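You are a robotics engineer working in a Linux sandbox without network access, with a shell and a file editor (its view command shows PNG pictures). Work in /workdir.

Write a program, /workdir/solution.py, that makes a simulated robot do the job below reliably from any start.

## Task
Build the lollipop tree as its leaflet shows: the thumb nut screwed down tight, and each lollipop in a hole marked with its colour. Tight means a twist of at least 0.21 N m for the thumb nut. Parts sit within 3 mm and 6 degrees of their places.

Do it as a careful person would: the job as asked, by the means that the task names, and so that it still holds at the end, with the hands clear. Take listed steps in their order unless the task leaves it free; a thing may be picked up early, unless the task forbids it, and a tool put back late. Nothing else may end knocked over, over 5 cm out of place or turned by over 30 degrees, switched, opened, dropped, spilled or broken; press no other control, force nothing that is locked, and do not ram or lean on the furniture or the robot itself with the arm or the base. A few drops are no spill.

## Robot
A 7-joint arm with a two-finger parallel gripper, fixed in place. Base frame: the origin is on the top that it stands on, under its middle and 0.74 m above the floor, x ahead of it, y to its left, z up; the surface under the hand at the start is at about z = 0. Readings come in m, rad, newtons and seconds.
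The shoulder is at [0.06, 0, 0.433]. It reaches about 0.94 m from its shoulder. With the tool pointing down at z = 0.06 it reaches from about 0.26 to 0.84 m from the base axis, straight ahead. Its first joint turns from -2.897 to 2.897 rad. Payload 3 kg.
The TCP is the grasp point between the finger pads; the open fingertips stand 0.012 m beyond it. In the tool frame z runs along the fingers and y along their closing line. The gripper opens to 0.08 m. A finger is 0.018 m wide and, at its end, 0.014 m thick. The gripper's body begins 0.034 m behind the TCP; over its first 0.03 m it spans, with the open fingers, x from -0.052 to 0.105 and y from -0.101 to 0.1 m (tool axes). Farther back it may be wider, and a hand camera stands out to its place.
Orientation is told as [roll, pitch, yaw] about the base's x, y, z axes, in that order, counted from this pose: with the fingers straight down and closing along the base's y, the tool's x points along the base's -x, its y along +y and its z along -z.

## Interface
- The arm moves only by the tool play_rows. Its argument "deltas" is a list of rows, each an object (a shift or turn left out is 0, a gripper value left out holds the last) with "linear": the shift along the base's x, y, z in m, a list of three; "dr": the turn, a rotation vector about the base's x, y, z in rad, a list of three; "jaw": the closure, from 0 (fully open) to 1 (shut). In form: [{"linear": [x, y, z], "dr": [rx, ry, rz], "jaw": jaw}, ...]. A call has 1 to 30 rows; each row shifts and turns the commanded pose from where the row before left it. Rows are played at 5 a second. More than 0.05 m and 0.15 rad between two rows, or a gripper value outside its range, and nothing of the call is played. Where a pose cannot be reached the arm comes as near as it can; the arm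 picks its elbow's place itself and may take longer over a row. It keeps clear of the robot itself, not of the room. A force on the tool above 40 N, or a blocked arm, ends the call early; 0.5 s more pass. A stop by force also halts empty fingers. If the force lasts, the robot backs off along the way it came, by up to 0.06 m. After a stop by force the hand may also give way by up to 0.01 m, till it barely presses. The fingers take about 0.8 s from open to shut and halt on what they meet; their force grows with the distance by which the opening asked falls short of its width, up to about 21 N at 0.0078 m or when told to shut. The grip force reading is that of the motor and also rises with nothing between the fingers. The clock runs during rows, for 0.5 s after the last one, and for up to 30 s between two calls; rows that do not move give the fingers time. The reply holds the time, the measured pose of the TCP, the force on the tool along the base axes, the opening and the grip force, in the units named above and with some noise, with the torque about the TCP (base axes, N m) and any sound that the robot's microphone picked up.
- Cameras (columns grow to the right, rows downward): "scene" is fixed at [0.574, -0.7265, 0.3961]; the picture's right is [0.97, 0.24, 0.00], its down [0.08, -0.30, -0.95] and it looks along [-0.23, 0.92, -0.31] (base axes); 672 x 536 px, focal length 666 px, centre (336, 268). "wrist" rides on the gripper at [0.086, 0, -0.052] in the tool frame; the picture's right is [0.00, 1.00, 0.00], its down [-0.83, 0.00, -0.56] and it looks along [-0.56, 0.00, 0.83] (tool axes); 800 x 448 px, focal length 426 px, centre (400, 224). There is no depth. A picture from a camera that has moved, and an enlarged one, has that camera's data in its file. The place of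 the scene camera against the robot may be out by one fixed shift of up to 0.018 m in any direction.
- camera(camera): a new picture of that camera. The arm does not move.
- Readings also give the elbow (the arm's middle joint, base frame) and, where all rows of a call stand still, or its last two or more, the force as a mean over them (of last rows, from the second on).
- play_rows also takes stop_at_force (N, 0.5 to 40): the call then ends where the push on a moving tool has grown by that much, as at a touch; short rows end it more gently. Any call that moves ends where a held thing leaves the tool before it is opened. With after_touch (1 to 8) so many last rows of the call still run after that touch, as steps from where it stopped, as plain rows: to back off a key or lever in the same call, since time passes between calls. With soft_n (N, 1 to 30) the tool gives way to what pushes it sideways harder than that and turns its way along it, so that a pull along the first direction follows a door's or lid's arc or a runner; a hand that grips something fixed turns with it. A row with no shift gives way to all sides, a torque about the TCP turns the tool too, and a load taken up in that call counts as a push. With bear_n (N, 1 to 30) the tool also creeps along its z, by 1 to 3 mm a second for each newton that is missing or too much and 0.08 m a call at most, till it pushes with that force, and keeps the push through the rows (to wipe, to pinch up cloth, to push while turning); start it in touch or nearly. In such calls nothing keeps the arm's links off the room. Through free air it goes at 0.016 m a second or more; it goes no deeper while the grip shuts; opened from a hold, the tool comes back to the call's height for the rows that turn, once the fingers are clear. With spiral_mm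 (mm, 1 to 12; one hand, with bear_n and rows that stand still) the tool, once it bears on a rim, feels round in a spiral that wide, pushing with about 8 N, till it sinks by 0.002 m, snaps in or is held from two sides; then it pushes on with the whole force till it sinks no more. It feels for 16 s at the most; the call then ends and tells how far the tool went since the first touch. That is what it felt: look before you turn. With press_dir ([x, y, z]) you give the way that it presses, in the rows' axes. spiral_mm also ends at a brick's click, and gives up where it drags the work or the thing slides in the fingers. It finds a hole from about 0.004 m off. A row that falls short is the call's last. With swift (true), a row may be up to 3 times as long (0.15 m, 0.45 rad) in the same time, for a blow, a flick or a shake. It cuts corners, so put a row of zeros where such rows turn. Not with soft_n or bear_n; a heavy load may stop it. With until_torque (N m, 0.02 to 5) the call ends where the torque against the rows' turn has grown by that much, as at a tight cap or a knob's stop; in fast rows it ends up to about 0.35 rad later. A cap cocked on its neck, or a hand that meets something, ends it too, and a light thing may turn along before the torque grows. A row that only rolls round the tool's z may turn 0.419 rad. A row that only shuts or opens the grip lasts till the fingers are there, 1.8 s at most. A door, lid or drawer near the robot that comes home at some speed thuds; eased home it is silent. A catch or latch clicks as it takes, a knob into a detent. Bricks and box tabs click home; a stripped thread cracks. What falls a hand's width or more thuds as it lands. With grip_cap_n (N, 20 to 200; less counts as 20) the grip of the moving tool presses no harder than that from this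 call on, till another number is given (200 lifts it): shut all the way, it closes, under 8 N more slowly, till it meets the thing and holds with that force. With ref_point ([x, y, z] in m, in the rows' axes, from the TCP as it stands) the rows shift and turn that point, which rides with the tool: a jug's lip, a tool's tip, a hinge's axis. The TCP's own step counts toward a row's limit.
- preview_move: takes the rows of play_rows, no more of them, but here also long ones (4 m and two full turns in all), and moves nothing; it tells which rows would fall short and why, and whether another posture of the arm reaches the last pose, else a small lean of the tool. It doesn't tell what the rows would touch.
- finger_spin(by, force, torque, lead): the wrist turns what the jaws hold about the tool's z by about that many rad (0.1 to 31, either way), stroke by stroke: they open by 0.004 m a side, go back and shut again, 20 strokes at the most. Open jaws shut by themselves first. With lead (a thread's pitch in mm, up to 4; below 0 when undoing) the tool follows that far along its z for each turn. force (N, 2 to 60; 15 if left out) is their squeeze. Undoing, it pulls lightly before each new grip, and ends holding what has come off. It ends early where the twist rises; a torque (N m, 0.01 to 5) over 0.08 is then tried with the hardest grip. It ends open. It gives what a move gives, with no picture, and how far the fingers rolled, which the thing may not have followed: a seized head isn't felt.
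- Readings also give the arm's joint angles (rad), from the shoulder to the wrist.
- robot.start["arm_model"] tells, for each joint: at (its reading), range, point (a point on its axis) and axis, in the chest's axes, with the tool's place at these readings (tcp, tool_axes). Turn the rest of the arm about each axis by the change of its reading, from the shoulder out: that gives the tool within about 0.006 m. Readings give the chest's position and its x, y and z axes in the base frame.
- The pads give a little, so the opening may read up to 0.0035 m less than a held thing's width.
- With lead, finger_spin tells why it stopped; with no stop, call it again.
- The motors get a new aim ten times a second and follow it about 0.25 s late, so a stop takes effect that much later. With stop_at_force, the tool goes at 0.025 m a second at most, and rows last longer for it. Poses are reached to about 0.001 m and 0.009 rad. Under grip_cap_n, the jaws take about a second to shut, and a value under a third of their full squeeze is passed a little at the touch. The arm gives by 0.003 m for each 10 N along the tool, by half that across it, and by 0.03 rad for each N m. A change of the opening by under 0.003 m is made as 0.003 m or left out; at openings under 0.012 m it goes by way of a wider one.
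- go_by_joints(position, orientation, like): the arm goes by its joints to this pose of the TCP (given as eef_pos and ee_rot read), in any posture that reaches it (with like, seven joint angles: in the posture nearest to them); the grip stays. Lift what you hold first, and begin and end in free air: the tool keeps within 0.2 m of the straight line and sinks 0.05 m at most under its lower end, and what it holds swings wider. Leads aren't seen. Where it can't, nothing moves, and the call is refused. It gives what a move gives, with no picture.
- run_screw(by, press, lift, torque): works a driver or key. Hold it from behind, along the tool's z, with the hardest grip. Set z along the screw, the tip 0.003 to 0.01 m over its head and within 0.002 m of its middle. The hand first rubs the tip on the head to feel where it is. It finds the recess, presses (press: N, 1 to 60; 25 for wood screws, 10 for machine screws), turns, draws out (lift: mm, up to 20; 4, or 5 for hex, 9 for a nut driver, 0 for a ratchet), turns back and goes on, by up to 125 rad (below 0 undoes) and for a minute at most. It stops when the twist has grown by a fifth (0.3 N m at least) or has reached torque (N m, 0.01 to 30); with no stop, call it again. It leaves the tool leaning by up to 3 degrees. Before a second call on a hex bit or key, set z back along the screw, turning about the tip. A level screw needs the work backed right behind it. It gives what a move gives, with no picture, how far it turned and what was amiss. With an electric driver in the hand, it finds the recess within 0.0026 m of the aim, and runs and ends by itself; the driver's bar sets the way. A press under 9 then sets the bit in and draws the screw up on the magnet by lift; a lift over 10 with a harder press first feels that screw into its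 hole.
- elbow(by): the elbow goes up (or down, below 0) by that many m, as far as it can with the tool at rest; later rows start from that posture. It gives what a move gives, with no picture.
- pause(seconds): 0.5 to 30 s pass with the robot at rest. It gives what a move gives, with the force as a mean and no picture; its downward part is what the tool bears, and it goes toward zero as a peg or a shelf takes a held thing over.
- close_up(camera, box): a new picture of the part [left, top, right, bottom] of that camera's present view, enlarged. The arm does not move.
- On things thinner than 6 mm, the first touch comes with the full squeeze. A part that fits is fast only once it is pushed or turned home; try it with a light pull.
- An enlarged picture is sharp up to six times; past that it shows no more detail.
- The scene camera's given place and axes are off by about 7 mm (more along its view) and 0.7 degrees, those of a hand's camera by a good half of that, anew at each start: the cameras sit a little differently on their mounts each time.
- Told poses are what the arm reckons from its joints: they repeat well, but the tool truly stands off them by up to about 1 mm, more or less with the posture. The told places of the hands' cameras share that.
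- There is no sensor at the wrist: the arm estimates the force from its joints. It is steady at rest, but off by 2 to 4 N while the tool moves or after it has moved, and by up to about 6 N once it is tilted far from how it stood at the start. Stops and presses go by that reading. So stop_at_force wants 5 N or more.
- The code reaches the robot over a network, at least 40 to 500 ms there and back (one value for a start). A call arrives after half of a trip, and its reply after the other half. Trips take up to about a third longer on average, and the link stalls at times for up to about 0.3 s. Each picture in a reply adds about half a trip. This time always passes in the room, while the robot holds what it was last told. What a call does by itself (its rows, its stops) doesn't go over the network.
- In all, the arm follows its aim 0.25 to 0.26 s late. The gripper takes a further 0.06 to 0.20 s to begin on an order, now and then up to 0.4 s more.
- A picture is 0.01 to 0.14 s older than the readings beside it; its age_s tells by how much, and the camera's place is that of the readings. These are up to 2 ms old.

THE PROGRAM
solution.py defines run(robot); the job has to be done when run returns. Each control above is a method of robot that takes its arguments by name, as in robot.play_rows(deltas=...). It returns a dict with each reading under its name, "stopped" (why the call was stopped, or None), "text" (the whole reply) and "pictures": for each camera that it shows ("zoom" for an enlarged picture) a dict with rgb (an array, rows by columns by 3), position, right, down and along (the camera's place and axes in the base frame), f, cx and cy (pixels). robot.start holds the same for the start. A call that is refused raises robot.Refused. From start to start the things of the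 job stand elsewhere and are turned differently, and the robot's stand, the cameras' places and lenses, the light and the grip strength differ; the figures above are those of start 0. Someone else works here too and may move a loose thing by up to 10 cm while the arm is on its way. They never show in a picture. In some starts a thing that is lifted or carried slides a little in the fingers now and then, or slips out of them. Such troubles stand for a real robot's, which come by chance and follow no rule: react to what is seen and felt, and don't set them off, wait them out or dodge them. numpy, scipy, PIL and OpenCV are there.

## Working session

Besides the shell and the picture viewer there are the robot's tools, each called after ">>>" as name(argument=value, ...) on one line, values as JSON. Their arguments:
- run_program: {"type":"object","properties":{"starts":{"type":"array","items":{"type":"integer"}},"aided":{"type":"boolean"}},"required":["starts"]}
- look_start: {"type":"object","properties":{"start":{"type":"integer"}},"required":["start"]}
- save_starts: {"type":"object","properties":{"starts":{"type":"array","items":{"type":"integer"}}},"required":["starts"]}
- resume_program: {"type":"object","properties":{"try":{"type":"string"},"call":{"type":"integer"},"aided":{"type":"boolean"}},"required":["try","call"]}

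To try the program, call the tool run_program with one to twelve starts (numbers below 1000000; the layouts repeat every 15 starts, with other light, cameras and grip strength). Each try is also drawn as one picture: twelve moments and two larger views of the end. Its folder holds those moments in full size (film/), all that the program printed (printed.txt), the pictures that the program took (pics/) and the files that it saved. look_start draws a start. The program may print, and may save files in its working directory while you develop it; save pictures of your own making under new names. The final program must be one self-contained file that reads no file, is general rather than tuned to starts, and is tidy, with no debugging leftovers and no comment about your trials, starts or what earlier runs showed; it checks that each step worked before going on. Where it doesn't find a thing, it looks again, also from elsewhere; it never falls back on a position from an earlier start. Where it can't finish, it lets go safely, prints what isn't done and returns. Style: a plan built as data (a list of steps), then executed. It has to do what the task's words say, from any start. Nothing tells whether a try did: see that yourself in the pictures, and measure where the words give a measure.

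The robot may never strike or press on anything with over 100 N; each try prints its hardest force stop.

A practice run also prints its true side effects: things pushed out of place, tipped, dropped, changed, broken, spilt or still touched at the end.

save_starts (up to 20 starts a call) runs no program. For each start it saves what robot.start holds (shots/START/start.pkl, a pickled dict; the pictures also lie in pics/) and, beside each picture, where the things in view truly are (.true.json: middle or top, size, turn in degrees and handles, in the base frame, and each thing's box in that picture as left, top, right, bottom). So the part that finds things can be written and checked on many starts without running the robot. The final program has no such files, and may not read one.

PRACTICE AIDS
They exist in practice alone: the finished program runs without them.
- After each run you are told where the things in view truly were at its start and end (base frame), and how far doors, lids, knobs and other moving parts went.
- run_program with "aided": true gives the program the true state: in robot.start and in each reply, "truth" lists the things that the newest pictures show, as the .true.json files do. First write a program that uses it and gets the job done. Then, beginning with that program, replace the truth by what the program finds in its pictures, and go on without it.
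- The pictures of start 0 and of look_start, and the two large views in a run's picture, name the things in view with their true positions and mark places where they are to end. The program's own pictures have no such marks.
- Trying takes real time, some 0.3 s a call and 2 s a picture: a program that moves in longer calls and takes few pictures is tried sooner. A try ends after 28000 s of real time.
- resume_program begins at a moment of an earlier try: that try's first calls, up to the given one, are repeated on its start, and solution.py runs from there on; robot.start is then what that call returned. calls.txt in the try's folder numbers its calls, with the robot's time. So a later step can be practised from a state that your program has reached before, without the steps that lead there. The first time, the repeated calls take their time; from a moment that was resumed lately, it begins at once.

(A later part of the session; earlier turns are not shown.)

View /workdir/dev/t.png

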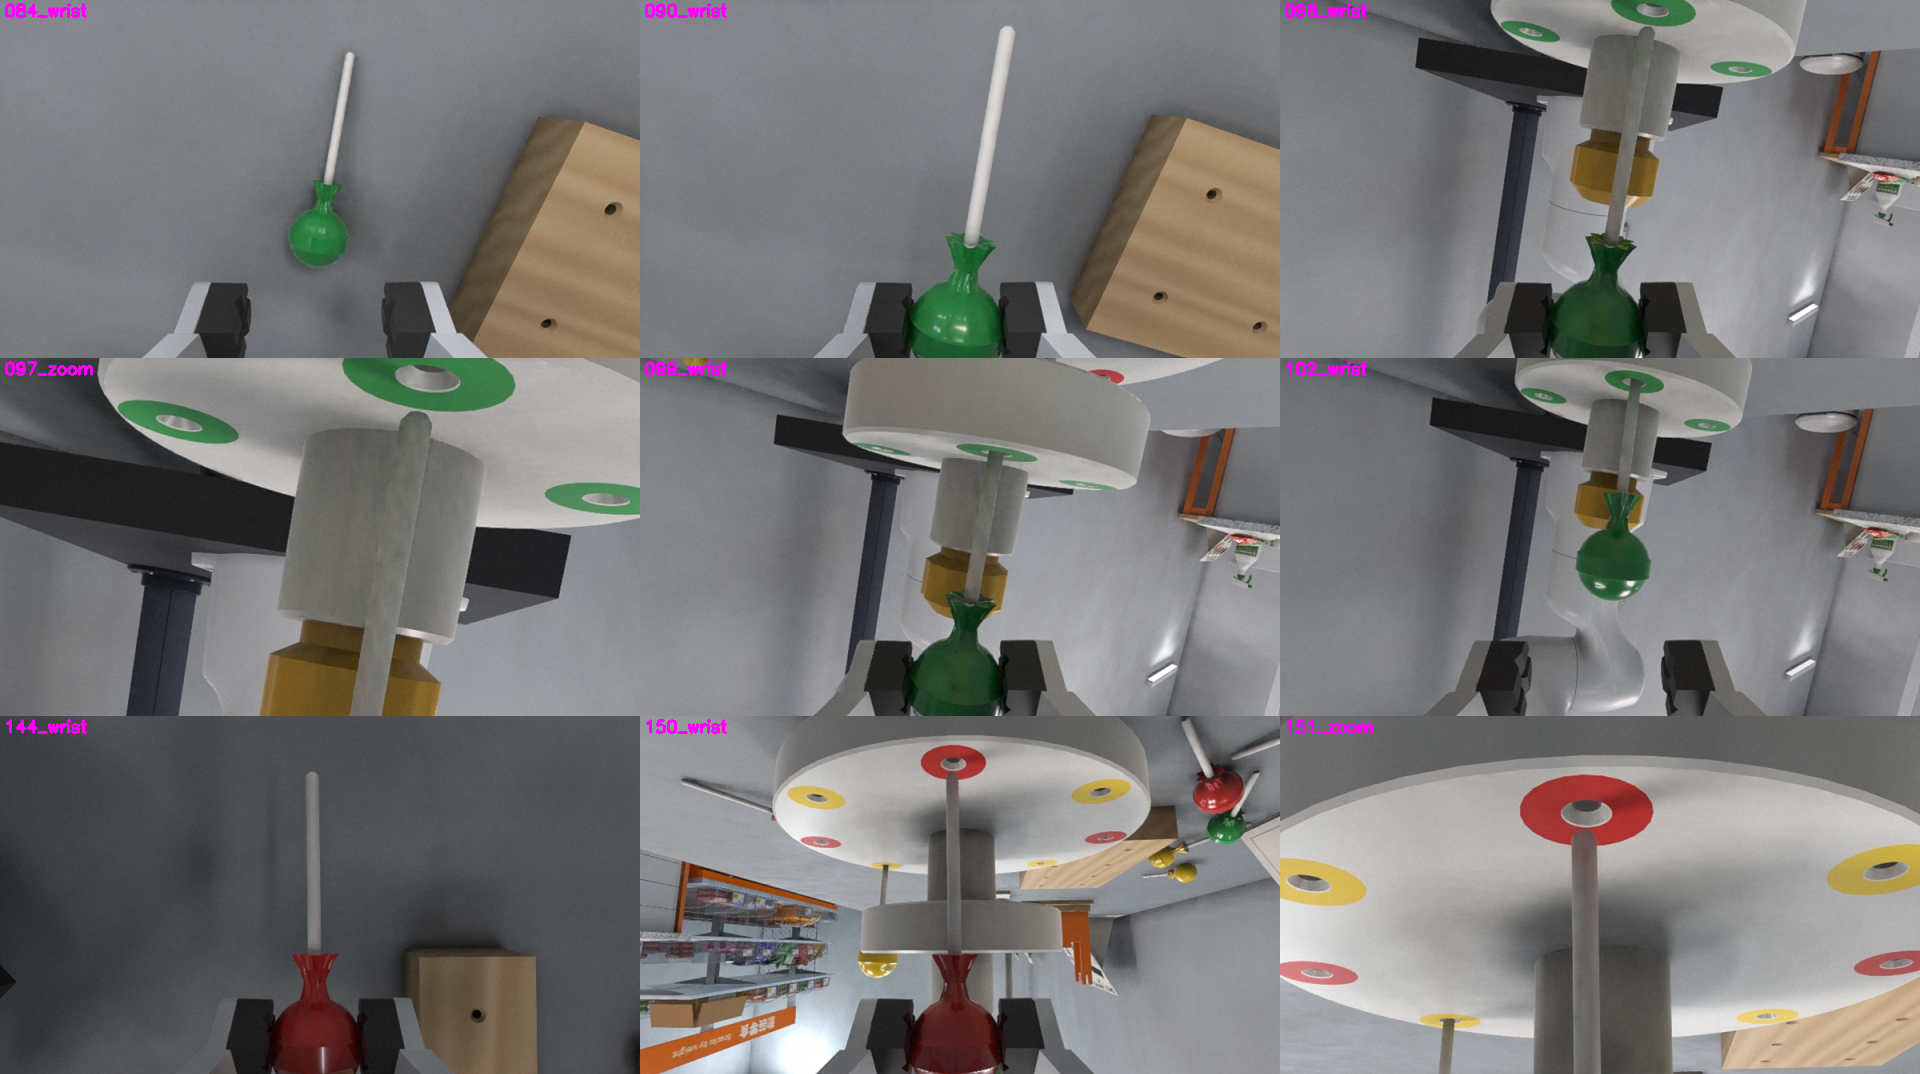

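```bash
cd /workdir; ls; ls dev src; wc -l src/*; cat src/a_head.py
```

```text
dev
pics
runs
shots
solution.py
src
start0
dev:
__pycache__
build.sh
col.py
dbg.py
feas.py
feas2.py
h.py
kin.py
kin0.py
m1.py
m2.py
m3.py
m4.py
m5.py
m_scene0.png
m_scene1.png
m_scene2.png
m_wrist0.png
m_wrist1.png
m_wrist2.png
main.py
maps.png
maps.py
mont.py
off.py
ov.py
pr.sh
sc0.npy
t.png
t2.png
tile.py
vis.py

src:
a_head.py
b_arm.py
c_robot.py
d_sight.py
  117 src/a_head.py
  358 src/b_arm.py
   83 src/c_robot.py
  158 src/d_sight.py
  716 total
"""Builds the lollipop tree: two tiers on the post, the thumb nut, then twelve lollipops."""
import itertools
from dataclasses import dataclass, field, replace

import cv2
import numpy as np
from scipy import ndimage
from scipy.optimize import least_squares
from scipy.spatial.transform import Rotation

UP = np.array([0.0, 0.0, 1.0])
rad = np.radians


class Trouble(Exception):
    """An attempt did not work out."""


# ---------------------------------------------------------------- the kit (metres)

FOOT_RADIUS, FOOT_THICKNESS, COLLAR_RADIUS, COLLAR_TOP = 0.066, 0.016, 0.022, 0.035
POST_SIDE, POST_SHOULDER, STUD_TOP = 0.014, 0.141, 0.158
DISC_THICKNESS, MARK_RADIUS, SINK_RADIUS = 0.018, 0.010, 0.004
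NUT_RADIUS, NUT_HEIGHT, NUT_SEAT, THREAD_PITCH_MM = 0.016, 0.026, 0.145, 1.25
HEAD_RADIUS, BELT_RADIUS, STICK_RADIUS, STICK_REACH = 0.0127, 0.0134, 0.002, 0.0805
HOLE_DEPTH = 0.015
BLOCK_LENGTH, BLOCK_HEIGHT = 0.22, 0.028
SHEET_WIDTH, SHEET_LENGTH, SHEET_SLOPE, SHEET_DEPTH = 0.42, 0.297, rad(62), 0.195
SHEET_ROWS, SHEET_COLUMNS = (0.0, 0.008, 0.094, 0.181, 0.268, 0.297), (-0.21, -0.2, -0.067, 0.067, 0.2, 0.21)


@dataclass(frozen=True)
class TierKind:
    radius: float
    height: float
    hub: float
    ring: float
    seat: float
    marks: tuple  # colour and angle from a flat of the square bore


TIERS = {
    "large tier": TierKind(0.09, 0.06, 0.017, 0.077, 0.035,
                           tuple(("yellow" if k % 2 else "red", k * np.pi / 4) for k in range(8))),
    "small tier": TierKind(0.05, 0.05, 0.016, 0.036, 0.095,
                           tuple(("green", k * np.pi / 4) for k in (1, 3, 5, 7))),
}


# ---------------------------------------------------------------- small geometry

def norm(v):
    return np.linalg.norm(v, axis=-1)


def unit(v):
    return v / norm(v)[..., None]


def heading(angle):
    return np.stack([np.cos(angle), np.sin(angle), np.zeros_like(angle)], -1)


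def bearing(v):
    return np.arctan2(v[..., 1], v[..., 0])


def wrap(angle, period=2 * np.pi):
    return (angle + period / 2) % period - period / 2


def at_height(point, z):
    return np.array([point[0], point[1], z])


def turn_about(axis, angle):
    angle = np.asarray(angle, float)
    i, j = (axis + 1) % 3, (axis + 2) % 3
    matrix = np.zeros(angle.shape + (3, 3))
    matrix[..., axis, axis] = 1
    matrix[..., i, i] = matrix[..., j, j] = np.cos(angle)
    matrix[..., j, i] = np.sin(angle)
    matrix[..., i, j] = -matrix[..., j, i]
    return matrix


def rx(angle):
    return turn_about(0, angle)


def ry(angle):
    return turn_about(1, angle)


def rz(angle):
    return turn_about(2, angle)


def turned(vector):
    return Rotation.from_rotvec(vector).as_matrix()


def turn_between(start, end):
    return Rotation.from_matrix(end @ np.swapaxes(start, -1, -2)).as_rotvec()


def swing(a, b):
    """The least rotation that takes unit vector a to unit vector b."""
    axis = np.cross(a, b)
    return turned(axis / np.maximum(norm(axis), 1e-9)[..., None]
                  * np.arctan2(norm(axis), (a * b).sum(-1))[..., None])


def grid(*axes):
    return [a.ravel() for a in np.meshgrid(*axes, indexing="ij")]
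```

```bash
cd /workdir; cat src/b_arm.py
```

```text
# ---------------------------------------------------------------- the arm's kinematics

DOWN = np.diag([-1.0, 1.0, -1.0])
SHOULDER = np.array([0.06, 0.0, 0.433])
UPPER_ARM, FOREARM, ELBOW_OFFSET, WRIST_OFFSET, TOOL_LENGTH = 0.316, 0.384, 0.0825, 0.088, 0.207
LINKS = ((0, 0, 0), (0, 0, -1), (0, UPPER_ARM, 1), (ELBOW_OFFSET, 0, 1),
         (-ELBOW_OFFSET, FOREARM, -1), (0, 0, 1), (WRIST_OFFSET, 0, 1))
JOINT_SIGN = np.array([1, 1, 1, -1, 1, -1, 1.0])
JOINT_ZERO = np.array([0, 0, 0, 0, 0, np.pi, np.pi / 4])
JOINT_LOW = np.array([-2.862, -1.727, -2.862, 0.5, -2.862, -0.575, -3.647])
JOINT_HIGH = np.array([2.862, 1.727, 2.862, 3.036, 2.862, 3.124, 2.076])
FLANGE_TURN = 0.75 * np.pi


def link_frames(q):
    """Place and axes of the seven links and of the tool, for any number of postures."""
    angles = np.asarray(q, float) * JOINT_SIGN + JOINT_ZERO
    axes = np.broadcast_to(np.eye(3), angles.shape[:-1] + (3, 3))
    place, frames = SHOULDER, []
    for k, (across, along, twist) in enumerate(LINKS):
        place = place + across * axes[..., 0]
        axes = axes @ rx(twist * np.pi / 2)
        place = place + along * axes[..., 2]
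        axes = axes @ rz(angles[..., k])
        frames.append((place, axes))
    return frames + [(place + TOOL_LENGTH * axes[..., 2], axes @ rz(FLANGE_TURN))]


def tool_pose(q):
    return link_frames(q)[-1]


def joint_room(q):
    return np.minimum(q - JOINT_LOW, JOINT_HIGH - q).min(-1)


def inverse_kinematics(places, axes, samples=48):
    """Postures that reach the tool poses, over a sweep of the last joint, and whose pose each is."""
    last = np.linspace(JOINT_LOW[6] + 0.08, JOINT_HIGH[6] - 0.08, samples) + JOINT_ZERO[6]
    owner, t7 = grid(np.arange(len(places)), last)
    link6 = axes[owner] @ rz(-FLANGE_TURN - t7) @ rx(-np.pi / 2)
    to_shoulder = SHOULDER - places[owner] + TOOL_LENGTH * axes[owner, :, 2] + WRIST_OFFSET * link6[..., 0]
    upper, fore = np.hypot(ELBOW_OFFSET, UPPER_ARM), np.hypot(ELBOW_OFFSET, FOREARM)
    cosine = (upper ** 2 + fore ** 2 - norm(to_shoulder) ** 2) / (2 * upper * fore)
    t4 = (np.arccos(np.clip(cosine, -1, 1)) + np.arctan2(-UPPER_ARM, -ELBOW_OFFSET)
          - np.arctan2(FOREARM, -ELBOW_OFFSET))
    x4 = ELBOW_OFFSET * (1 - np.cos(t4)) - UPPER_ARM * np.sin(t4)
    y4 = ELBOW_OFFSET * np.sin(t4) - UPPER_ARM * np.cos(t4) - FOREARM
    v6 = np.einsum("nji,nj->ni", link6, to_shoulder)
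    keep = (np.abs(cosine) < 1) & (np.abs(v6[:, 2]) < np.abs(x4))
    owner, t7, link6, t4, x4, y4, v6 = (a[keep] for a in (owner, t7, link6, t4, x4, y4, v6))
    first, found = np.arcsin(v6[:, 2] / x4), []
    for t5 in (first, wrap(np.pi - first)):
        t6 = (np.arctan2(y4, x4 * np.cos(t5)) - bearing(v6) + 1) % (2 * np.pi) - 1
        link3 = link6 @ rz(-t6) @ ry(-t5) @ rz(-t4) @ rx(-np.pi / 2)
        t1, t2 = bearing(link3[:, :, 2]), np.arccos(np.clip(link3[:, 2, 2], -1, 1))
        t3 = np.arctan2(link3[:, 2, 1], -link3[:, 2, 0])
        for shoulder in ((t1, t2, t3), (wrap(t1 + np.pi), -t2, wrap(t3 + np.pi))):
            found.append(np.stack([*shoulder, t4, t5, t6, t7], -1))
    q = (np.concatenate(found) - JOINT_ZERO) * JOINT_SIGN
    keep = joint_room(q) > 0.01
    return q[keep], np.tile(owner, 4)[keep]


def settle(q, place, axes):
    """The posture near q that reaches a nearby tool pose, as the arm would track it, or None."""
    q = np.array(q, float)
    for _ in range(12):
        frames = link_frames(q)
        error = np.concatenate([place - frames[-1][0], 0.3 * turn_between(frames[-1][1], axes)])
        if norm(error) < 1e-4:
            return q
        spins = np.array([f[1][:, 2] for f in frames[:7]]) * JOINT_SIGN[:, None]
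        levers = frames[-1][0] - np.array([f[0] for f in frames[:7]])
        jacobian = np.hstack([np.cross(spins, levers), 0.3 * spins]).T
        jacobian[:, np.minimum(q - JOINT_LOW, JOINT_HIGH - q) < 0.005] *= 0.05
        step = jacobian.T @ np.linalg.solve(jacobian @ jacobian.T + 1e-5 * np.eye(6), error)
        q = np.clip(q + step / max(1.0, np.abs(step).max() / 0.3), JOINT_LOW, JOINT_HIGH)
    return None


def track(q, places, axes):
    """Postures along straight tool moves through the places, or None where the arm cannot follow."""
    postures, here = [np.array(q, float)], tool_pose(q)[0]
    for there in places:
        for place in np.linspace(here, there, int(norm(there - here) / 0.012) + 2)[1:]:
            q = settle(postures[-1], place, axes)
            if q is None or np.abs(q - postures[-1]).max() > 0.25:
                return None
            postures.append(q)
        here = there
    return np.array(postures)


def awkwardness(q):
    """A cost that grows near joint limits, with a stretched or swung-out elbow and a flipped wrist."""
    room = np.minimum(q - JOINT_LOW, JOINT_HIGH - q)
    return ((np.maximum(0, 1 - room / 0.3) ** 2).sum(-1) + 0.12 * q[..., 2] ** 2 + 0.04 * q[..., 4] ** 2
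            + np.maximum(0, 0.9 - q[..., 3]))


# ---------------------------------------------------------------- shapes and clearances

def span(x, y, z, axes=np.eye(3)):
    """A box from its extents: middle, half sizes and axes."""
    extents = np.array([x, y, z], float)
    return extents.mean(1), np.abs(extents[:, 1] - extents[:, 0]) / 2, axes


def box_edges(box, step):
    middle, half, axes = box
    points = [np.insert(np.array(corner, float), k, t)
              for k in range(3) for corner in itertools.product((-1, 1), repeat=2)
              for t in np.linspace(-1, 1, int(2 * half[k] / step) + 2)]
    return middle + (np.unique(points, axis=0) * half) @ axes.T


def balls_at(points, radius):
    points = np.reshape(points, (-1, 3))
    return np.column_stack([points, np.broadcast_to(radius, len(points))])


def ball_ring(middle, radius, size, step):
    angles = np.linspace(0, 2 * np.pi, int(2 * np.pi * radius / step) + 1, endpoint=False)
    return balls_at(middle + radius * heading(angles), size)


def box_distance(points, box):
    """Signed distance to a box; points are columns."""
    middle, half, axes = (np.float32(a) for a in box)
    over = np.abs(axes.T @ points - (middle @ axes)[:, None]) - half[:, None]
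    return np.sqrt((np.maximum(over, 0) ** 2).sum(0)) + np.minimum(over.max(0), 0)


def drum_distance(points, drum):
    """Signed distance to an upright cylinder; points are columns."""
    x, y, radius, bottom, top = np.float32(drum)
    side = np.sqrt((points[0] - x) ** 2 + (points[1] - y) ** 2) - radius
    end = np.abs(points[2] - (bottom + top) / 2) - (top - bottom) / 2
    return np.sqrt(np.maximum(side, 0) ** 2 + np.maximum(end, 0) ** 2) + np.minimum(np.maximum(side, end), 0)


def columns(points):
    return np.ascontiguousarray(np.reshape(points, (-1, 3)).T, np.float32)


def carried(places, axes, points):
    """Points given in a frame, for each of that frame's poses."""
    return places[..., None, :] + points @ np.swapaxes(axes, -1, -2)


@dataclass
class Shape:
    """Bulky parts as boxes and upright cylinders; thin parts and edges as balls."""
    boxes: list = field(default_factory=list)
    drums: list = field(default_factory=list)
    balls: np.ndarray = field(default_factory=lambda: np.zeros((0, 4)))

    def __add__(self, other):
        return Shape(self.boxes + other.boxes, self.drums + other.drums, np.vstack([self.balls, other.balls]))

    def around(self, point, reach):
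        column = columns(point)
        return Shape([b for b in self.boxes if box_distance(column, b)[0] < reach],
                     [d for d in self.drums if drum_distance(column, d)[0] < reach],
                     self.balls[norm(self.balls[:, :3] - point) < reach])

    def solid_distance(self, points):
        column = columns(points)
        least = np.ones(column.shape[1], np.float32)
        for box in self.boxes:
            least = np.minimum(least, box_distance(column, box))
        for drum in self.drums:
            least = np.minimum(least, drum_distance(column, drum))
        return least.reshape(np.shape(points)[:-1])

    def distance(self, points):
        least = self.solid_distance(points)
        if len(self.balls):
            column, middles = columns(points), np.float32(self.balls[:, :3])
            squares = (middles ** 2).sum(1)[:, None] - 2 * middles @ column + (column ** 2).sum(0)
            gaps = np.sqrt(np.maximum(squares, 0)) - np.float32(self.balls[:, 3:])
            least = np.minimum(least, gaps.min(0).reshape(least.shape))
        return least


HAND_BOXES = (
    span((-0.021, 0.021), (-0.102, 0.102), (-0.05, -0.034)),
    span((-0.027, 0.027), (-0.103, 0.103), (-0.07, -0.05)),
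    span((-0.032, 0.032), (-0.103, 0.103), (-0.106, -0.07)),
    span((-0.033, 0.033), (-0.092, 0.102), (-0.145, -0.106)),
    span((-0.052, -0.02), (-0.016, 0.016), (-0.081, -0.044)),
    span((0.03, 0.08), (-0.005, 0.005), (-0.096, -0.074)),
    span((0.078, 0.104), (-0.013, 0.013), (-0.078, -0.052), ry(rad(-34.2))),
)
HAND_POINTS = np.vstack([box_edges(box, 0.035) for box in HAND_BOXES])
HAND_MARGIN, ARM_MARGIN = 0.002, 0.012
FINGER_REACH = 0.012
LINK_BALLS = {
    2: np.array([(0, 0, -0.1, 0.06), (0.08, 0.06, 0, 0.058), (0.08, 0.02, 0, 0.058)]),
    3: np.array([(0, 0, 0.02, 0.058), (0, 0, 0.06, 0.058), (-0.08, 0.095, 0, 0.06)]),
    4: np.array([(0, 0, -0.22, 0.06), (0, 0.04, -0.18, 0.052), (0, 0.08, -0.13, 0.036),
                 (0, 0.085, -0.08, 0.036), (0, 0.055, 0, 0.058), (0, 0.08, 0, 0.055)]),
    5: np.array([(0, 0, 0, 0.058), (0.044, 0, 0, 0.056), (0.088, 0.035, 0, 0.054), (0.088, -0.015, 0, 0.054)]),
    6: np.array([(0, 0, 0.075, 0.048)]),
}
PLATE = span((-0.197, 0.148), (-0.131, 0.214), (0.064, 0.1))
PLATE_RIM = box_edges(PLATE, 0.012)
STAND = Shape([PLATE, span((-0.095, 0.07), (-0.098, 0.096), (0.1, 0.125))],
              [(0, 0, 0.125, 0, 0.064), (0.06, 0, 0.076, 0.1, 0.17), (0.0, 0, 0.09, 0.1, 0.19),
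               (0.06, 0, 0.066, 0.17, 0.24), (0.06, 0, 0.06, 0.24, 0.433)],
              balls_at(PLATE_RIM[PLATE_RIM[:, 0] > -0.1], 0.0))
POLE = Shape(drums=[(-0.162, 0.169, 0.045, 0.1, 1.6)])


def finger_boxes(gap):
    return [box for side in (1, -1) for box in (
        span((-0.009, 0.009), (side * gap / 2, side * (gap / 2 + 0.0145)), (-0.012, FINGER_REACH)),
        span((-0.0105, 0.0105), (side * (gap / 2 + 0.005), side * (gap / 2 + 0.026)), (-0.034, -0.014)))]


def hand_clearance(room, places, axes, gap):
    """Least distance of the hand from the room and the table, for many tool poses."""
    least = np.ones(len(places))
    local = (room.balls[:, :3] - places[:, None]) @ axes
    fingers = finger_boxes(gap)
    finger_points = np.vstack([box_edges(box, 0.013) for box in fingers])
    for boxes, points, margin in ((HAND_BOXES, HAND_POINTS, HAND_MARGIN), (fingers, finger_points, 0.0)):
        world = carried(places, axes, points)
        gaps = np.minimum(room.solid_distance(world), world[..., 2]).min(1)
        if len(room.balls):
            gaps = np.minimum(gaps, (Shape(list(boxes)).solid_distance(local) - room.balls[:, 3]).min(1))
        least = np.minimum(least, gaps - margin)
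    return least


def load_clearance(room, places, axes, load):
    """Least distance from the room of what the hand carries (balls in the tool's frame)."""
    return (room.distance(carried(places, axes, load[:, :3])) - load[:, 3]).min(1)


def arm_clearance(room, q):
    """Least distance of the arm's links from the room, and of its wrist and hand from its own body."""
    frames = link_frames(q)
    middles = np.concatenate([carried(*frames[k], b[:, :3]) for k, b in LINK_BALLS.items()], 1)
    radii = np.concatenate([b[:, 3] for b in LINK_BALLS.values()])
    gaps = np.minimum((room + POLE).distance(middles), middles[..., 2]) - radii - ARM_MARGIN
    outer = len(LINK_BALLS[2]) + len(LINK_BALLS[3])
    points = np.concatenate([middles[:, outer:], carried(*frames[-1], HAND_POINTS[::3])], 1)
    sizes = np.concatenate([radii[outer:], np.full(len(HAND_POINTS[::3]), 0.006)])
    own, offsets = STAND.solid_distance(points), points - SHOULDER
    for link, low, high in ((1, -0.07, 0.07), (2, 0.0, 0.15)):
        axis = frames[link][1][:, None, :, 2]
        along = np.clip((offsets * axis).sum(-1), low, high)
        own = np.minimum(own, norm(offsets - along[..., None] * axis) - 0.06)
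    return gaps.min(1), (own - sizes).min(1)


def clearance(room, q, gap, load=None):
    """Least distance of the whole arm, and its load, from everything."""
    places, axes = tool_pose(q)
    gaps, own = arm_clearance(room, q)
    least = np.minimum(np.minimum(gaps, 3 * own), hand_clearance(room + STAND + POLE, places, axes, gap))
    if load is not None:
        lowest = (carried(places, axes, load[:, :3])[..., 2] - load[:, 3]).min(1)
        least = np.minimum(least, np.minimum(lowest, load_clearance(room + STAND + POLE, places, axes, load)))
    return least


def best_postures(room, places, axes, near=None):
    """For each tool pose the handiest clear posture and its cost (infinite where there is none)."""
    q, owner = inverse_kinematics(places, axes)
    best, costs = np.zeros((len(places), 7)), np.full(len(places), np.inf)
    cost = awkwardness(q) + (0 if near is None else 0.12 * np.abs(q - near).max(1))
    order = np.lexsort((cost, owner))
    rank = np.arange(len(order)) - np.searchsorted(owner[order], owner[order])
    for low, high in ((0, 4), (4, 16), (16, 200)):
        batch = order[(rank >= low) & (rank < high) & np.isinf(costs[owner[order]])]
        if len(batch):
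            gaps, own = arm_clearance(room, q[batch])
            total = cost[batch] + np.maximum(0, 1 - gaps / 0.03) ** 2 + 2 * np.maximum(0, 1 - own / 0.03) ** 2
            for k in np.flatnonzero((gaps > 0) & (own > 0.003)):
                if total[k] < costs[owner[batch[k]]]:
                    costs[owner[batch[k]]], best[owner[batch[k]]] = total[k], q[batch[k]]
    return best, costs


def find_route(room, start, goal, gap, load=None):
    """Postures between which straight joint moves stay clear, the goal last; None if there are none."""
    ends = np.array([start, goal])
    end_room = np.minimum(clearance(room, ends, gap, load), 0.025) - 0.002

    def clear(a, b):
        q = np.linspace(a, b, int(np.abs(b - a).max() / 0.035) + 3)
        places = tool_pose(q)[0]
        if (places[:, 2].min() < places[[0, -1], 2].min() - 0.03
                or norm(places - np.linspace(places[0], places[-1], len(q))).max() > 0.15):
            if np.abs(b - a).max() < 0.4:
                return None
            halves = clear(a, (a + b) / 2), clear((a + b) / 2, b)
            return None if None in halves else halves[0] + [(a + b) / 2] + halves[1]
        from_ends = np.abs(q[:, None] - ends).max(-1)
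        needed = np.minimum(0.025, (end_room + 0.04 * np.maximum(0, from_ends - 0.1)).min(1))
        for part in (slice(3, None, 6), slice(None)):
            if len(q[part]) and (clearance(room, q[part], gap, load) < needed[part]).any():
                return None
        return []

    direct = clear(start, goal)
    if direct is not None:
        return direct + [goal]
    rng, nodes = np.random.default_rng(0), [start, goal]
    for q in ends:
        place, axes = tool_pose(q)
        for rise in (0.06, 0.14, 0.24):
            path = track(q, [place + rise * UP], axes)
            nodes += [] if path is None else [path[-1]]
    blocked, edges = {(0, 1)}, {}
    for spread in (0.3, 0.5, 0.8, 1.1):
        trial = start + rng.uniform(0, 1, (150, 1)) * (goal - start) + rng.normal(0, spread, (150, 7))
        trial[:, 1] -= rng.uniform(0, 0.6, len(trial))
        trial = np.clip(trial, JOINT_LOW + 0.1, JOINT_HIGH - 0.1)
        trial = trial[(tool_pose(trial)[0][:, 2] > 0.2) & (clearance(room, trial, gap, load) > 0.04)]
        nodes += list(trial[:30])
        steps = np.array(nodes)[:, None] - np.array(nodes)
        lengths = np.abs(steps).max(-1) + 0.2 * norm(steps) + 0.5
        for _ in range(120):
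            for i, j in blocked:
                lengths[i, j] = lengths[j, i] = np.inf
            chain = shortest_chain(lengths)
            if chain is None:
                break
            for i, j in zip(chain, chain[1:]):
                if (i, j) not in edges:
                    edges[i, j] = clear(nodes[i], nodes[j])
                if edges[i, j] is None:
                    blocked.add((i, j))
                    break
            else:
                return [q for i, j in zip(chain, chain[1:]) for q in edges[i, j] + [nodes[j]]]
    return None


def shortest_chain(lengths):
    """The cheapest chain of nodes from node 0 to node 1."""
    cost, before = lengths[0].copy(), np.zeros(len(lengths), int)
    for _ in range(5):
        through = cost[:, None] + lengths
        better = through.min(0) < cost
        cost[better], before[better] = through.min(0)[better], through.argmin(0)[better]
    if np.isinf(cost[1]):
        return None
    chain = [1]
    while chain[0] != 0:
        chain.insert(0, before[chain[0]])
    return chain
```

```bash
cd /workdir; cat src/c_robot.py; cat src/d_sight.py
```

```text
# ---------------------------------------------------------------- driving the robot

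OPEN_GAP = 0.08


def floats(values):
    return [float(v) for v in values]


class Arm:
    """The robot, with its readings and its commanded pose kept track of."""

    def __init__(self, robot):
        self.robot = robot
        self.note(robot.start)
        self.aim = self.place, self.axes

    def note(self, reply):
        self.place = np.array(reply["eef_pos"])
        self.axes = Rotation.from_euler("xyz", reply["ee_rot"]).as_matrix() @ DOWN
        self.q = np.array(reply["joint angles"])
        self.gap, self.force = reply["finger_gap"], np.array(reply["ft_force"])

    def call(self, control, **arguments):
        try:
            reply = getattr(self.robot, control)(**arguments)
        except self.robot.Refused as refusal:
            raise Trouble(f"{control} was refused: {refusal}") from None
        if "eef_pos" in reply:
            self.note(reply)
        return reply

    def play(self, rows, **options):
        """Plays rows of (shift, turn) or of ready fields; tells whether they were cut short."""
        reply = self.call("play_rows", deltas=rows, **options)
        for row in rows:
            self.aim = self.aim[0] + row.get("linear", 0), turned(row.get("dr", (0, 0, 0))) @ self.aim[1]
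        cut = reply["stopped"] is not None or "out of reach" in reply["text"]
        if cut or "soft_n" in options or "bear_n" in options:
            self.aim = self.place, self.axes
        return cut

    def rows_to(self, place, axes=None, step=0.03):
        shift = place - self.aim[0]
        turn = np.zeros(3) if axes is None else turn_between(self.aim[1], axes)
        count = min(28, int(max(norm(shift) / step, norm(turn) / 0.12)) + 1)
        return [{"linear": floats(shift / count), "dr": floats(turn / count)} for _ in range(count)]

    def move(self, place, axes=None, step=0.03, still=0, **options):
        return self.play(self.rows_to(place, axes, step) + [{}] * still, **options)

    def grip(self, gap, **options):
        self.play([{"jaw": float(np.clip(1 - gap / OPEN_GAP, 0, 1))}], **options)

    def go(self, goal):
        """A straight move of the joints, made in shorter legs where a long one is refused."""
        place, axes = tool_pose(goal)
        length = np.abs(goal - self.q).max()
        if length < 1.4:
            try:
                reply = self.call("go_by_joints", position=floats(place), like=floats(goal),
                                  orientation=floats(Rotation.from_matrix(axes @ DOWN).as_euler("xyz")))
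            except Trouble:
                if length < 0.3:
                    if self.move(place, axes):
                        raise
                    return
            else:
                self.aim = (place, axes) if reply["stopped"] is None else (self.place, self.axes)
                if reply["stopped"] is not None:
                    raise Trouble("the arm was stopped on its way")
                return
        for q in np.linspace(self.q, goal, max(2, int(length / 1.2) + 1) + 1)[1:]:
            self.go(q)

    def travel(self, room, goal, load=None):
        route = find_route(room, self.q, goal, self.gap, load)
        if route is None:
            raise Trouble("no free way")
        for q in route:
            self.go(q)


# ---------------------------------------------------------------- pictures

HUES = {"red": (-22, 11, 0.42), "orange": (11, 30, 0.58), "yellow": (33, 66, 0.5),
        "green": (95, 170, 0.3), "wood": (20, 48, 0.17)}


def lookup(image, pixels):
    """Bilinear samples of an image at pixel positions of any shape; zero outside."""
    flat = np.float32(np.reshape(pixels, (-1, 2))) - 0.5
    padded = np.resize(flat, (len(flat) // 1024 + 1, 1024, 2))
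    values = cv2.remap(image, padded, None, cv2.INTER_LINEAR).reshape(-1, *image.shape[2:])
    return values[:len(flat)].reshape(np.shape(pixels)[:-1] + image.shape[2:])


class Camera:
    """The wrist camera's small errors of mounting and of colour."""

    def __init__(self):
        self.shift, self.turn, self.balance = np.zeros(3), np.eye(3), np.ones(3, np.float32)

    def balance_on(self, pictures):
        pixels = np.vstack([p["rgb"][::7, ::7].reshape(-1, 3) for p in pictures]) + 1.0
        pixels = pixels[pixels.min(1) > 0.7 * pixels.max(1)]
        self.balance = np.float32(np.median(pixels.mean(1, keepdims=True) / pixels, 0))


class View:
    """One picture of the wrist camera, with the hand's pose when it was taken."""

    def __init__(self, camera, picture, hand, gap):
        self.camera, self.hand, self.gap = camera, hand, gap
        self.told = (np.array(picture["position"]),
                     np.column_stack([picture["right"], picture["down"], picture["along"]]))
        self.focal, self.centre = picture["f"], np.array([picture["cx"], picture["cy"]])
        self.rgb = picture["rgb"]
        self.size = np.array(self.rgb.shape[1::-1])
        self.layers = {}

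    @property
    def eye(self):
        return self.told[0] + self.told[1] @ self.camera.shift

    @property
    def axes(self):
        return self.told[1] @ self.camera.turn

    def depth(self, points):
        return (points - self.eye) @ self.axes[:, 2]

    def project(self, points):
        local = (points - self.eye) @ self.axes
        return self.centre + self.focal * local[..., :2] / np.maximum(local[..., 2:], 0.005)

    def ray(self, pixels):
        local = (pixels - self.centre) / self.focal
        return unit(np.concatenate([local, np.ones_like(local[..., :1])], -1) @ self.axes.T)

    def on_level(self, pixels, z):
        ray = self.ray(pixels)
        return self.eye + ray * ((z - self.eye[2]) / np.minimum(ray[..., 2], -0.05))[..., None]

    def layer(self, name):
        if name not in self.layers:
            self.layers[name] = np.float32(self.make_layer(name))
        return self.layers[name]

    def make_layer(self, name):
        if name == "colour":
            return cv2.GaussianBlur(self.rgb * self.camera.balance / 255, None, 0.6)
        if name == "grey":
            return self.layer("colour").mean(2)
        if name == "chroma":
            return self.layer("colour") - self.layer("grey")[..., None]
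        if name == "hsv":
            return cv2.cvtColor(self.layer("colour"), cv2.COLOR_RGB2HSV)
        if name == "open":
            return self.past_fingers()
        if name == "streaks":
            return self.streaks()
        low, high, least = HUES[name]
        hue, saturation, value = np.moveaxis(self.layer("hsv"), 2, 0)
        mask = ((hue - low) % 360 < high - low) & (saturation > least) & (saturation * value > 0.035)
        return mask & (saturation < 0.56) if name == "wood" else mask

    def past_fingers(self):
        mask = np.ones(self.rgb.shape[:2], np.uint8)
        for middle, half, axes in finger_boxes(self.gap):
            corners = carried(*self.hand, box_edges((middle, half + 0.001, axes), 1.0))
            cv2.fillConvexPoly(mask, cv2.convexHull(np.int32(self.project(corners))), 0)
        return mask

    def segments(self, least):
        found = cv2.createLineSegmentDetector().detect(np.uint8(np.clip(self.layer("grey") * 300, 0, 255)))[0]
        ends = np.zeros((0, 2, 2)) if found is None else found.reshape(-1, 2, 2) + 0.5
        return ends[(norm(ends[:, 1] - ends[:, 0]) > least) & (lookup(self.layer("open"), ends.mean(1)) > 0.5)]

    def streaks(self):
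        """Straight edges and lines, as the cosine and sine of twice their direction."""
        image = np.zeros(self.rgb.shape[:2] + (2,), np.float32)
        for a, b in self.segments(14):
            angle = 2 * float(bearing(b - a))
            cv2.line(image, np.int32(16 * a - 8), np.int32(16 * b - 8), (np.cos(angle), np.sin(angle)), 1, 8, 4)
        return image


# ---------------------------------------------------------------- the leaflet

def sheet_point(across, up):
    return np.stack(np.broadcast_arrays(across, up * np.cos(SHEET_SLOPE), up * np.sin(SHEET_SLOPE)), -1)


def find_leaflet(views):
    """Place of the middle of the leaflet's lower edge and its heading, from its outline and printed grid."""
    rows, columns_ = np.array(SHEET_ROWS), np.array(SHEET_COLUMNS)
    level = sheet_point(*grid(np.linspace(-0.19, 0.19, 12), rows))
    rising = sheet_point(*grid(columns_, np.linspace(0.02, 0.26, 9)))
    points = np.vstack([level, rising])
    further = np.vstack([level + sheet_point(0.01, 0), rising + sheet_point(0, 0.01)])

    def score(poses, blurred):
        places, axes, total = poses * (1, 1, 0), rz(poses[:, 2]), 0
        for view, streaks in blurred:
            pixels = view.project(carried(places, axes, points))
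            angle = 2 * bearing(view.project(carried(places, axes, further)) - pixels)
            found = lookup(streaks, pixels)
            total = total + np.tanh(found[..., 0] * np.cos(angle) + found[..., 1] * np.sin(angle)).sum(1)
        return total

    def blur(width):
        return [(v, cv2.GaussianBlur(v.layer("streaks"), None, width) * 2.5 * width) for v in views]

    coarse, fine, starts = blur(4.0), blur(1.5), []
    for view, streaks in coarse:
        ends = view.segments(45)
        ends = ends[np.argsort(-norm(ends[:, 1] - ends[:, 0]))[:25]]
        if len(ends):
            k, up, across = grid(np.arange(len(ends)), rows, np.arange(-0.19, 0.2, 0.012))
            a, b = (view.on_level(ends[k, end], up * np.sin(SHEET_SLOPE)) for end in (0, 1))
            yaw = bearing(b - a) + np.pi * (np.cross(b - a, a - SHOULDER)[:, 2] < 0)
            poses = (a + b) / 2 - (rz(yaw) @ sheet_point(across, up)[..., None])[..., 0]
            poses[:, 2] = yaw
            starts.append(poses[np.argsort(-score(poses, [(view, streaks)]))[:60]])
    if not starts:
        raise Trouble("the leaflet is not in view")
    poses = np.vstack(starts)
    steps = np.column_stack(grid(*[(-1, 0, 1)] * 3)) * (1, 1, 4)
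    for keep, size, blurred in ((12, 0.004, coarse), (4, 0.002, coarse), (2, 0.001, fine), (1, 0.0004, fine)):
        poses = poses[np.argsort(-score(poses, blurred))[:keep]]
        for _ in range(5):
            trials = poses[:, None] + size * steps
            best = score(trials.reshape(-1, 3), blurred).reshape(len(poses), -1).argmax(1)
            poses = trials[np.arange(len(poses)), best]
    if score(poses, fine)[0] < 45:
        raise Trouble("the leaflet is not in view")
    find_leaflet.score = score(poses, fine)[0]
    return at_height(poses[0], 0.0), poses[0, 2]
```

```bash
cd /workdir; cat solution.py; cat dev/dbg.py dev/off.py dev/build.sh dev/pr.sh dev/tile.py
```

```text
import sys; sys.path.insert(0,'/workdir/dev')
from main import *
from dbg import Spy
import traceback
def run(robot):
    spy=Spy(robot,False)
    try: test(spy)
    except Exception: traceback.print_exc(file=sys.stdout)
    spy.save()
def test(spy):
    arm=Arm(spy)
    out=bearing(arm.place-SHOULDER)
    place=at_height(SHOULDER+.33*heading(out),.52)
    arm.move(place,step=.045)
    room=Shape([span((-2,2),(-2,2),(0,.0))])
    for turn in (-135,-45,45,135):
        R=rz(out+rad(turn))@ry(rad(8))@DOWN
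        q,c=best_postures(room,place[None],R[None],arm.q)
        arm.travel(room,q[0]);spy.camera(camera='wrist')
import time,pickle,numpy as np
class Spy:
    """logs every call"""
    def __init__(s,robot,verbose=True):
        s.robot=robot;s.start=robot.start;s.Refused=robot.Refused;s.log=[('start',{},robot.start)];s.truth=robot.start.get('truth');s.verbose=verbose;s.n=0
    def __getattr__(s,n):
        def f(**k):
            s.n+=1
            try: r=getattr(s.robot,n)(**k)
            except s.Refused as e:
                print('   #',s.n,n,'REFUSED',e);s.log.append((n,k,str(e)));raise
            s.log.append((n,k,r))
            if r.get('truth'): s.truth=r['truth']
            if s.verbose and 'eef_pos' in r:
                o={a:b for a,b in k.items() if a not in('deltas','like','position','orientation')}
                if 'deltas' in k:o['rows']=len(k['deltas'])
                print('   #',s.n,n,o,' | '.join(l for l in r['text'].split('\n') if not l.startswith(('chest','elbow','joints allow'))))
            return r
        return f
    def save(s): pickle.dump(s.log,open('log.pkl','wb'))
    def thing(s,name): return [t for t in s.truth if t['name']==name]
import sys; sys.path.insert(0,'/workdir/dev')
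from main import *
import pickle,glob,time
np.set_printoptions(precision=4,suppress=True,linewidth=200)
def load_views(run,cam=None):
    L=pickle.load(open(glob.glob(f'/workdir/runs/{run}')[0]+'/log.pkl','rb'));cam=cam or Camera();V=[];P=[]
    for i,e in enumerate(L):
        n,k,r=e[:3]
        if not isinstance(r,dict):continue
        if 'eef_pos' in r: st=r
        elif len(e)>3: st=e[3]
        for c,p in (r.get('pictures') or {}).items():
            if c=='wrist' or (c=='zoom' and k.get('camera')=='wrist'):
                hand=np.array(st['eef_pos']),Rotation.from_euler('xyz',st['ee_rot']).as_matrix()@DOWN
                v=View(cam,p,hand,st['finger_gap']);v.kind=c;v.truth=r.get('truth');v.n=i;v.q=np.array(st['joint angles']);V.append(v);P.append(p)
    cam.balance_on(P[:6])
    return cam,V
def draw(v,pts,col=(255,0,255),im=None,r=1):
    im=v.rgb[:,:,::-1].copy() if im is None else im
    for p in v.project(np.reshape(pts,(-1,3))):
        if abs(p).max()<5000: cv2.circle(im,(int(p[0]*16-8),int(p[1]*16-8)),r*16,col,-1,cv2.LINE_AA,4)
    return im
def sheet(ims,cols,out='/workdir/dev/t.png',scale=1):
    ims=[cv2.resize(i,None,fx=scale,fy=scale,interpolation=cv2.INTER_AREA) for i in ims]
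    ims+= [ims[0]*0]*(-len(ims)%cols)
    cv2.imwrite(out,np.vstack([np.hstack(ims[i:i+cols]) for i in range(0,len(ims),cols)]))
#!/bin/bash
cat /workdir/src/[a-z]_*.py > /workdir/dev/main.py
#!/bin/bash
sed -e 's/| joint angles: [^|]*//' -e 's/| grip_force/|gf/' -e 's/| stops so far.*//' -e "s/'size': \[[^]]*\], //" -e 's/| ee_rot: [^|]*//' -e 's/; the commanded pose now.*//' -e 's/ft_force/F/' -e 's/mean force: [^|]*|//' /workdir/runs/$1*/printed.txt | cut -c1-${2:-260}
import sys,cv2,numpy as np,os
out,cols,scale=sys.argv[1],int(sys.argv[2]),float(sys.argv[3])
ims=[]
for f in sys.argv[4:]:
    im=cv2.imread(f); im=cv2.resize(im,None,fx=scale,fy=scale,interpolation=cv2.INTER_AREA)
    cv2.putText(im,os.path.basename(f)[:-4],(4,16),0,.55,(255,0,255),2); ims.append(im)
h=max(i.shape[0] for i in ims); w=max(i.shape[1] for i in ims)
rows=(len(ims)+cols-1)//cols
M=np.zeros((rows*h,cols*w,3),np.uint8)
for k,im in enumerate(ims): M[k//cols*h:k//cols*h+im.shape[0],k%cols*w:k%cols*w+im.shape[1]]=im
cv2.imwrite(out,M)
```

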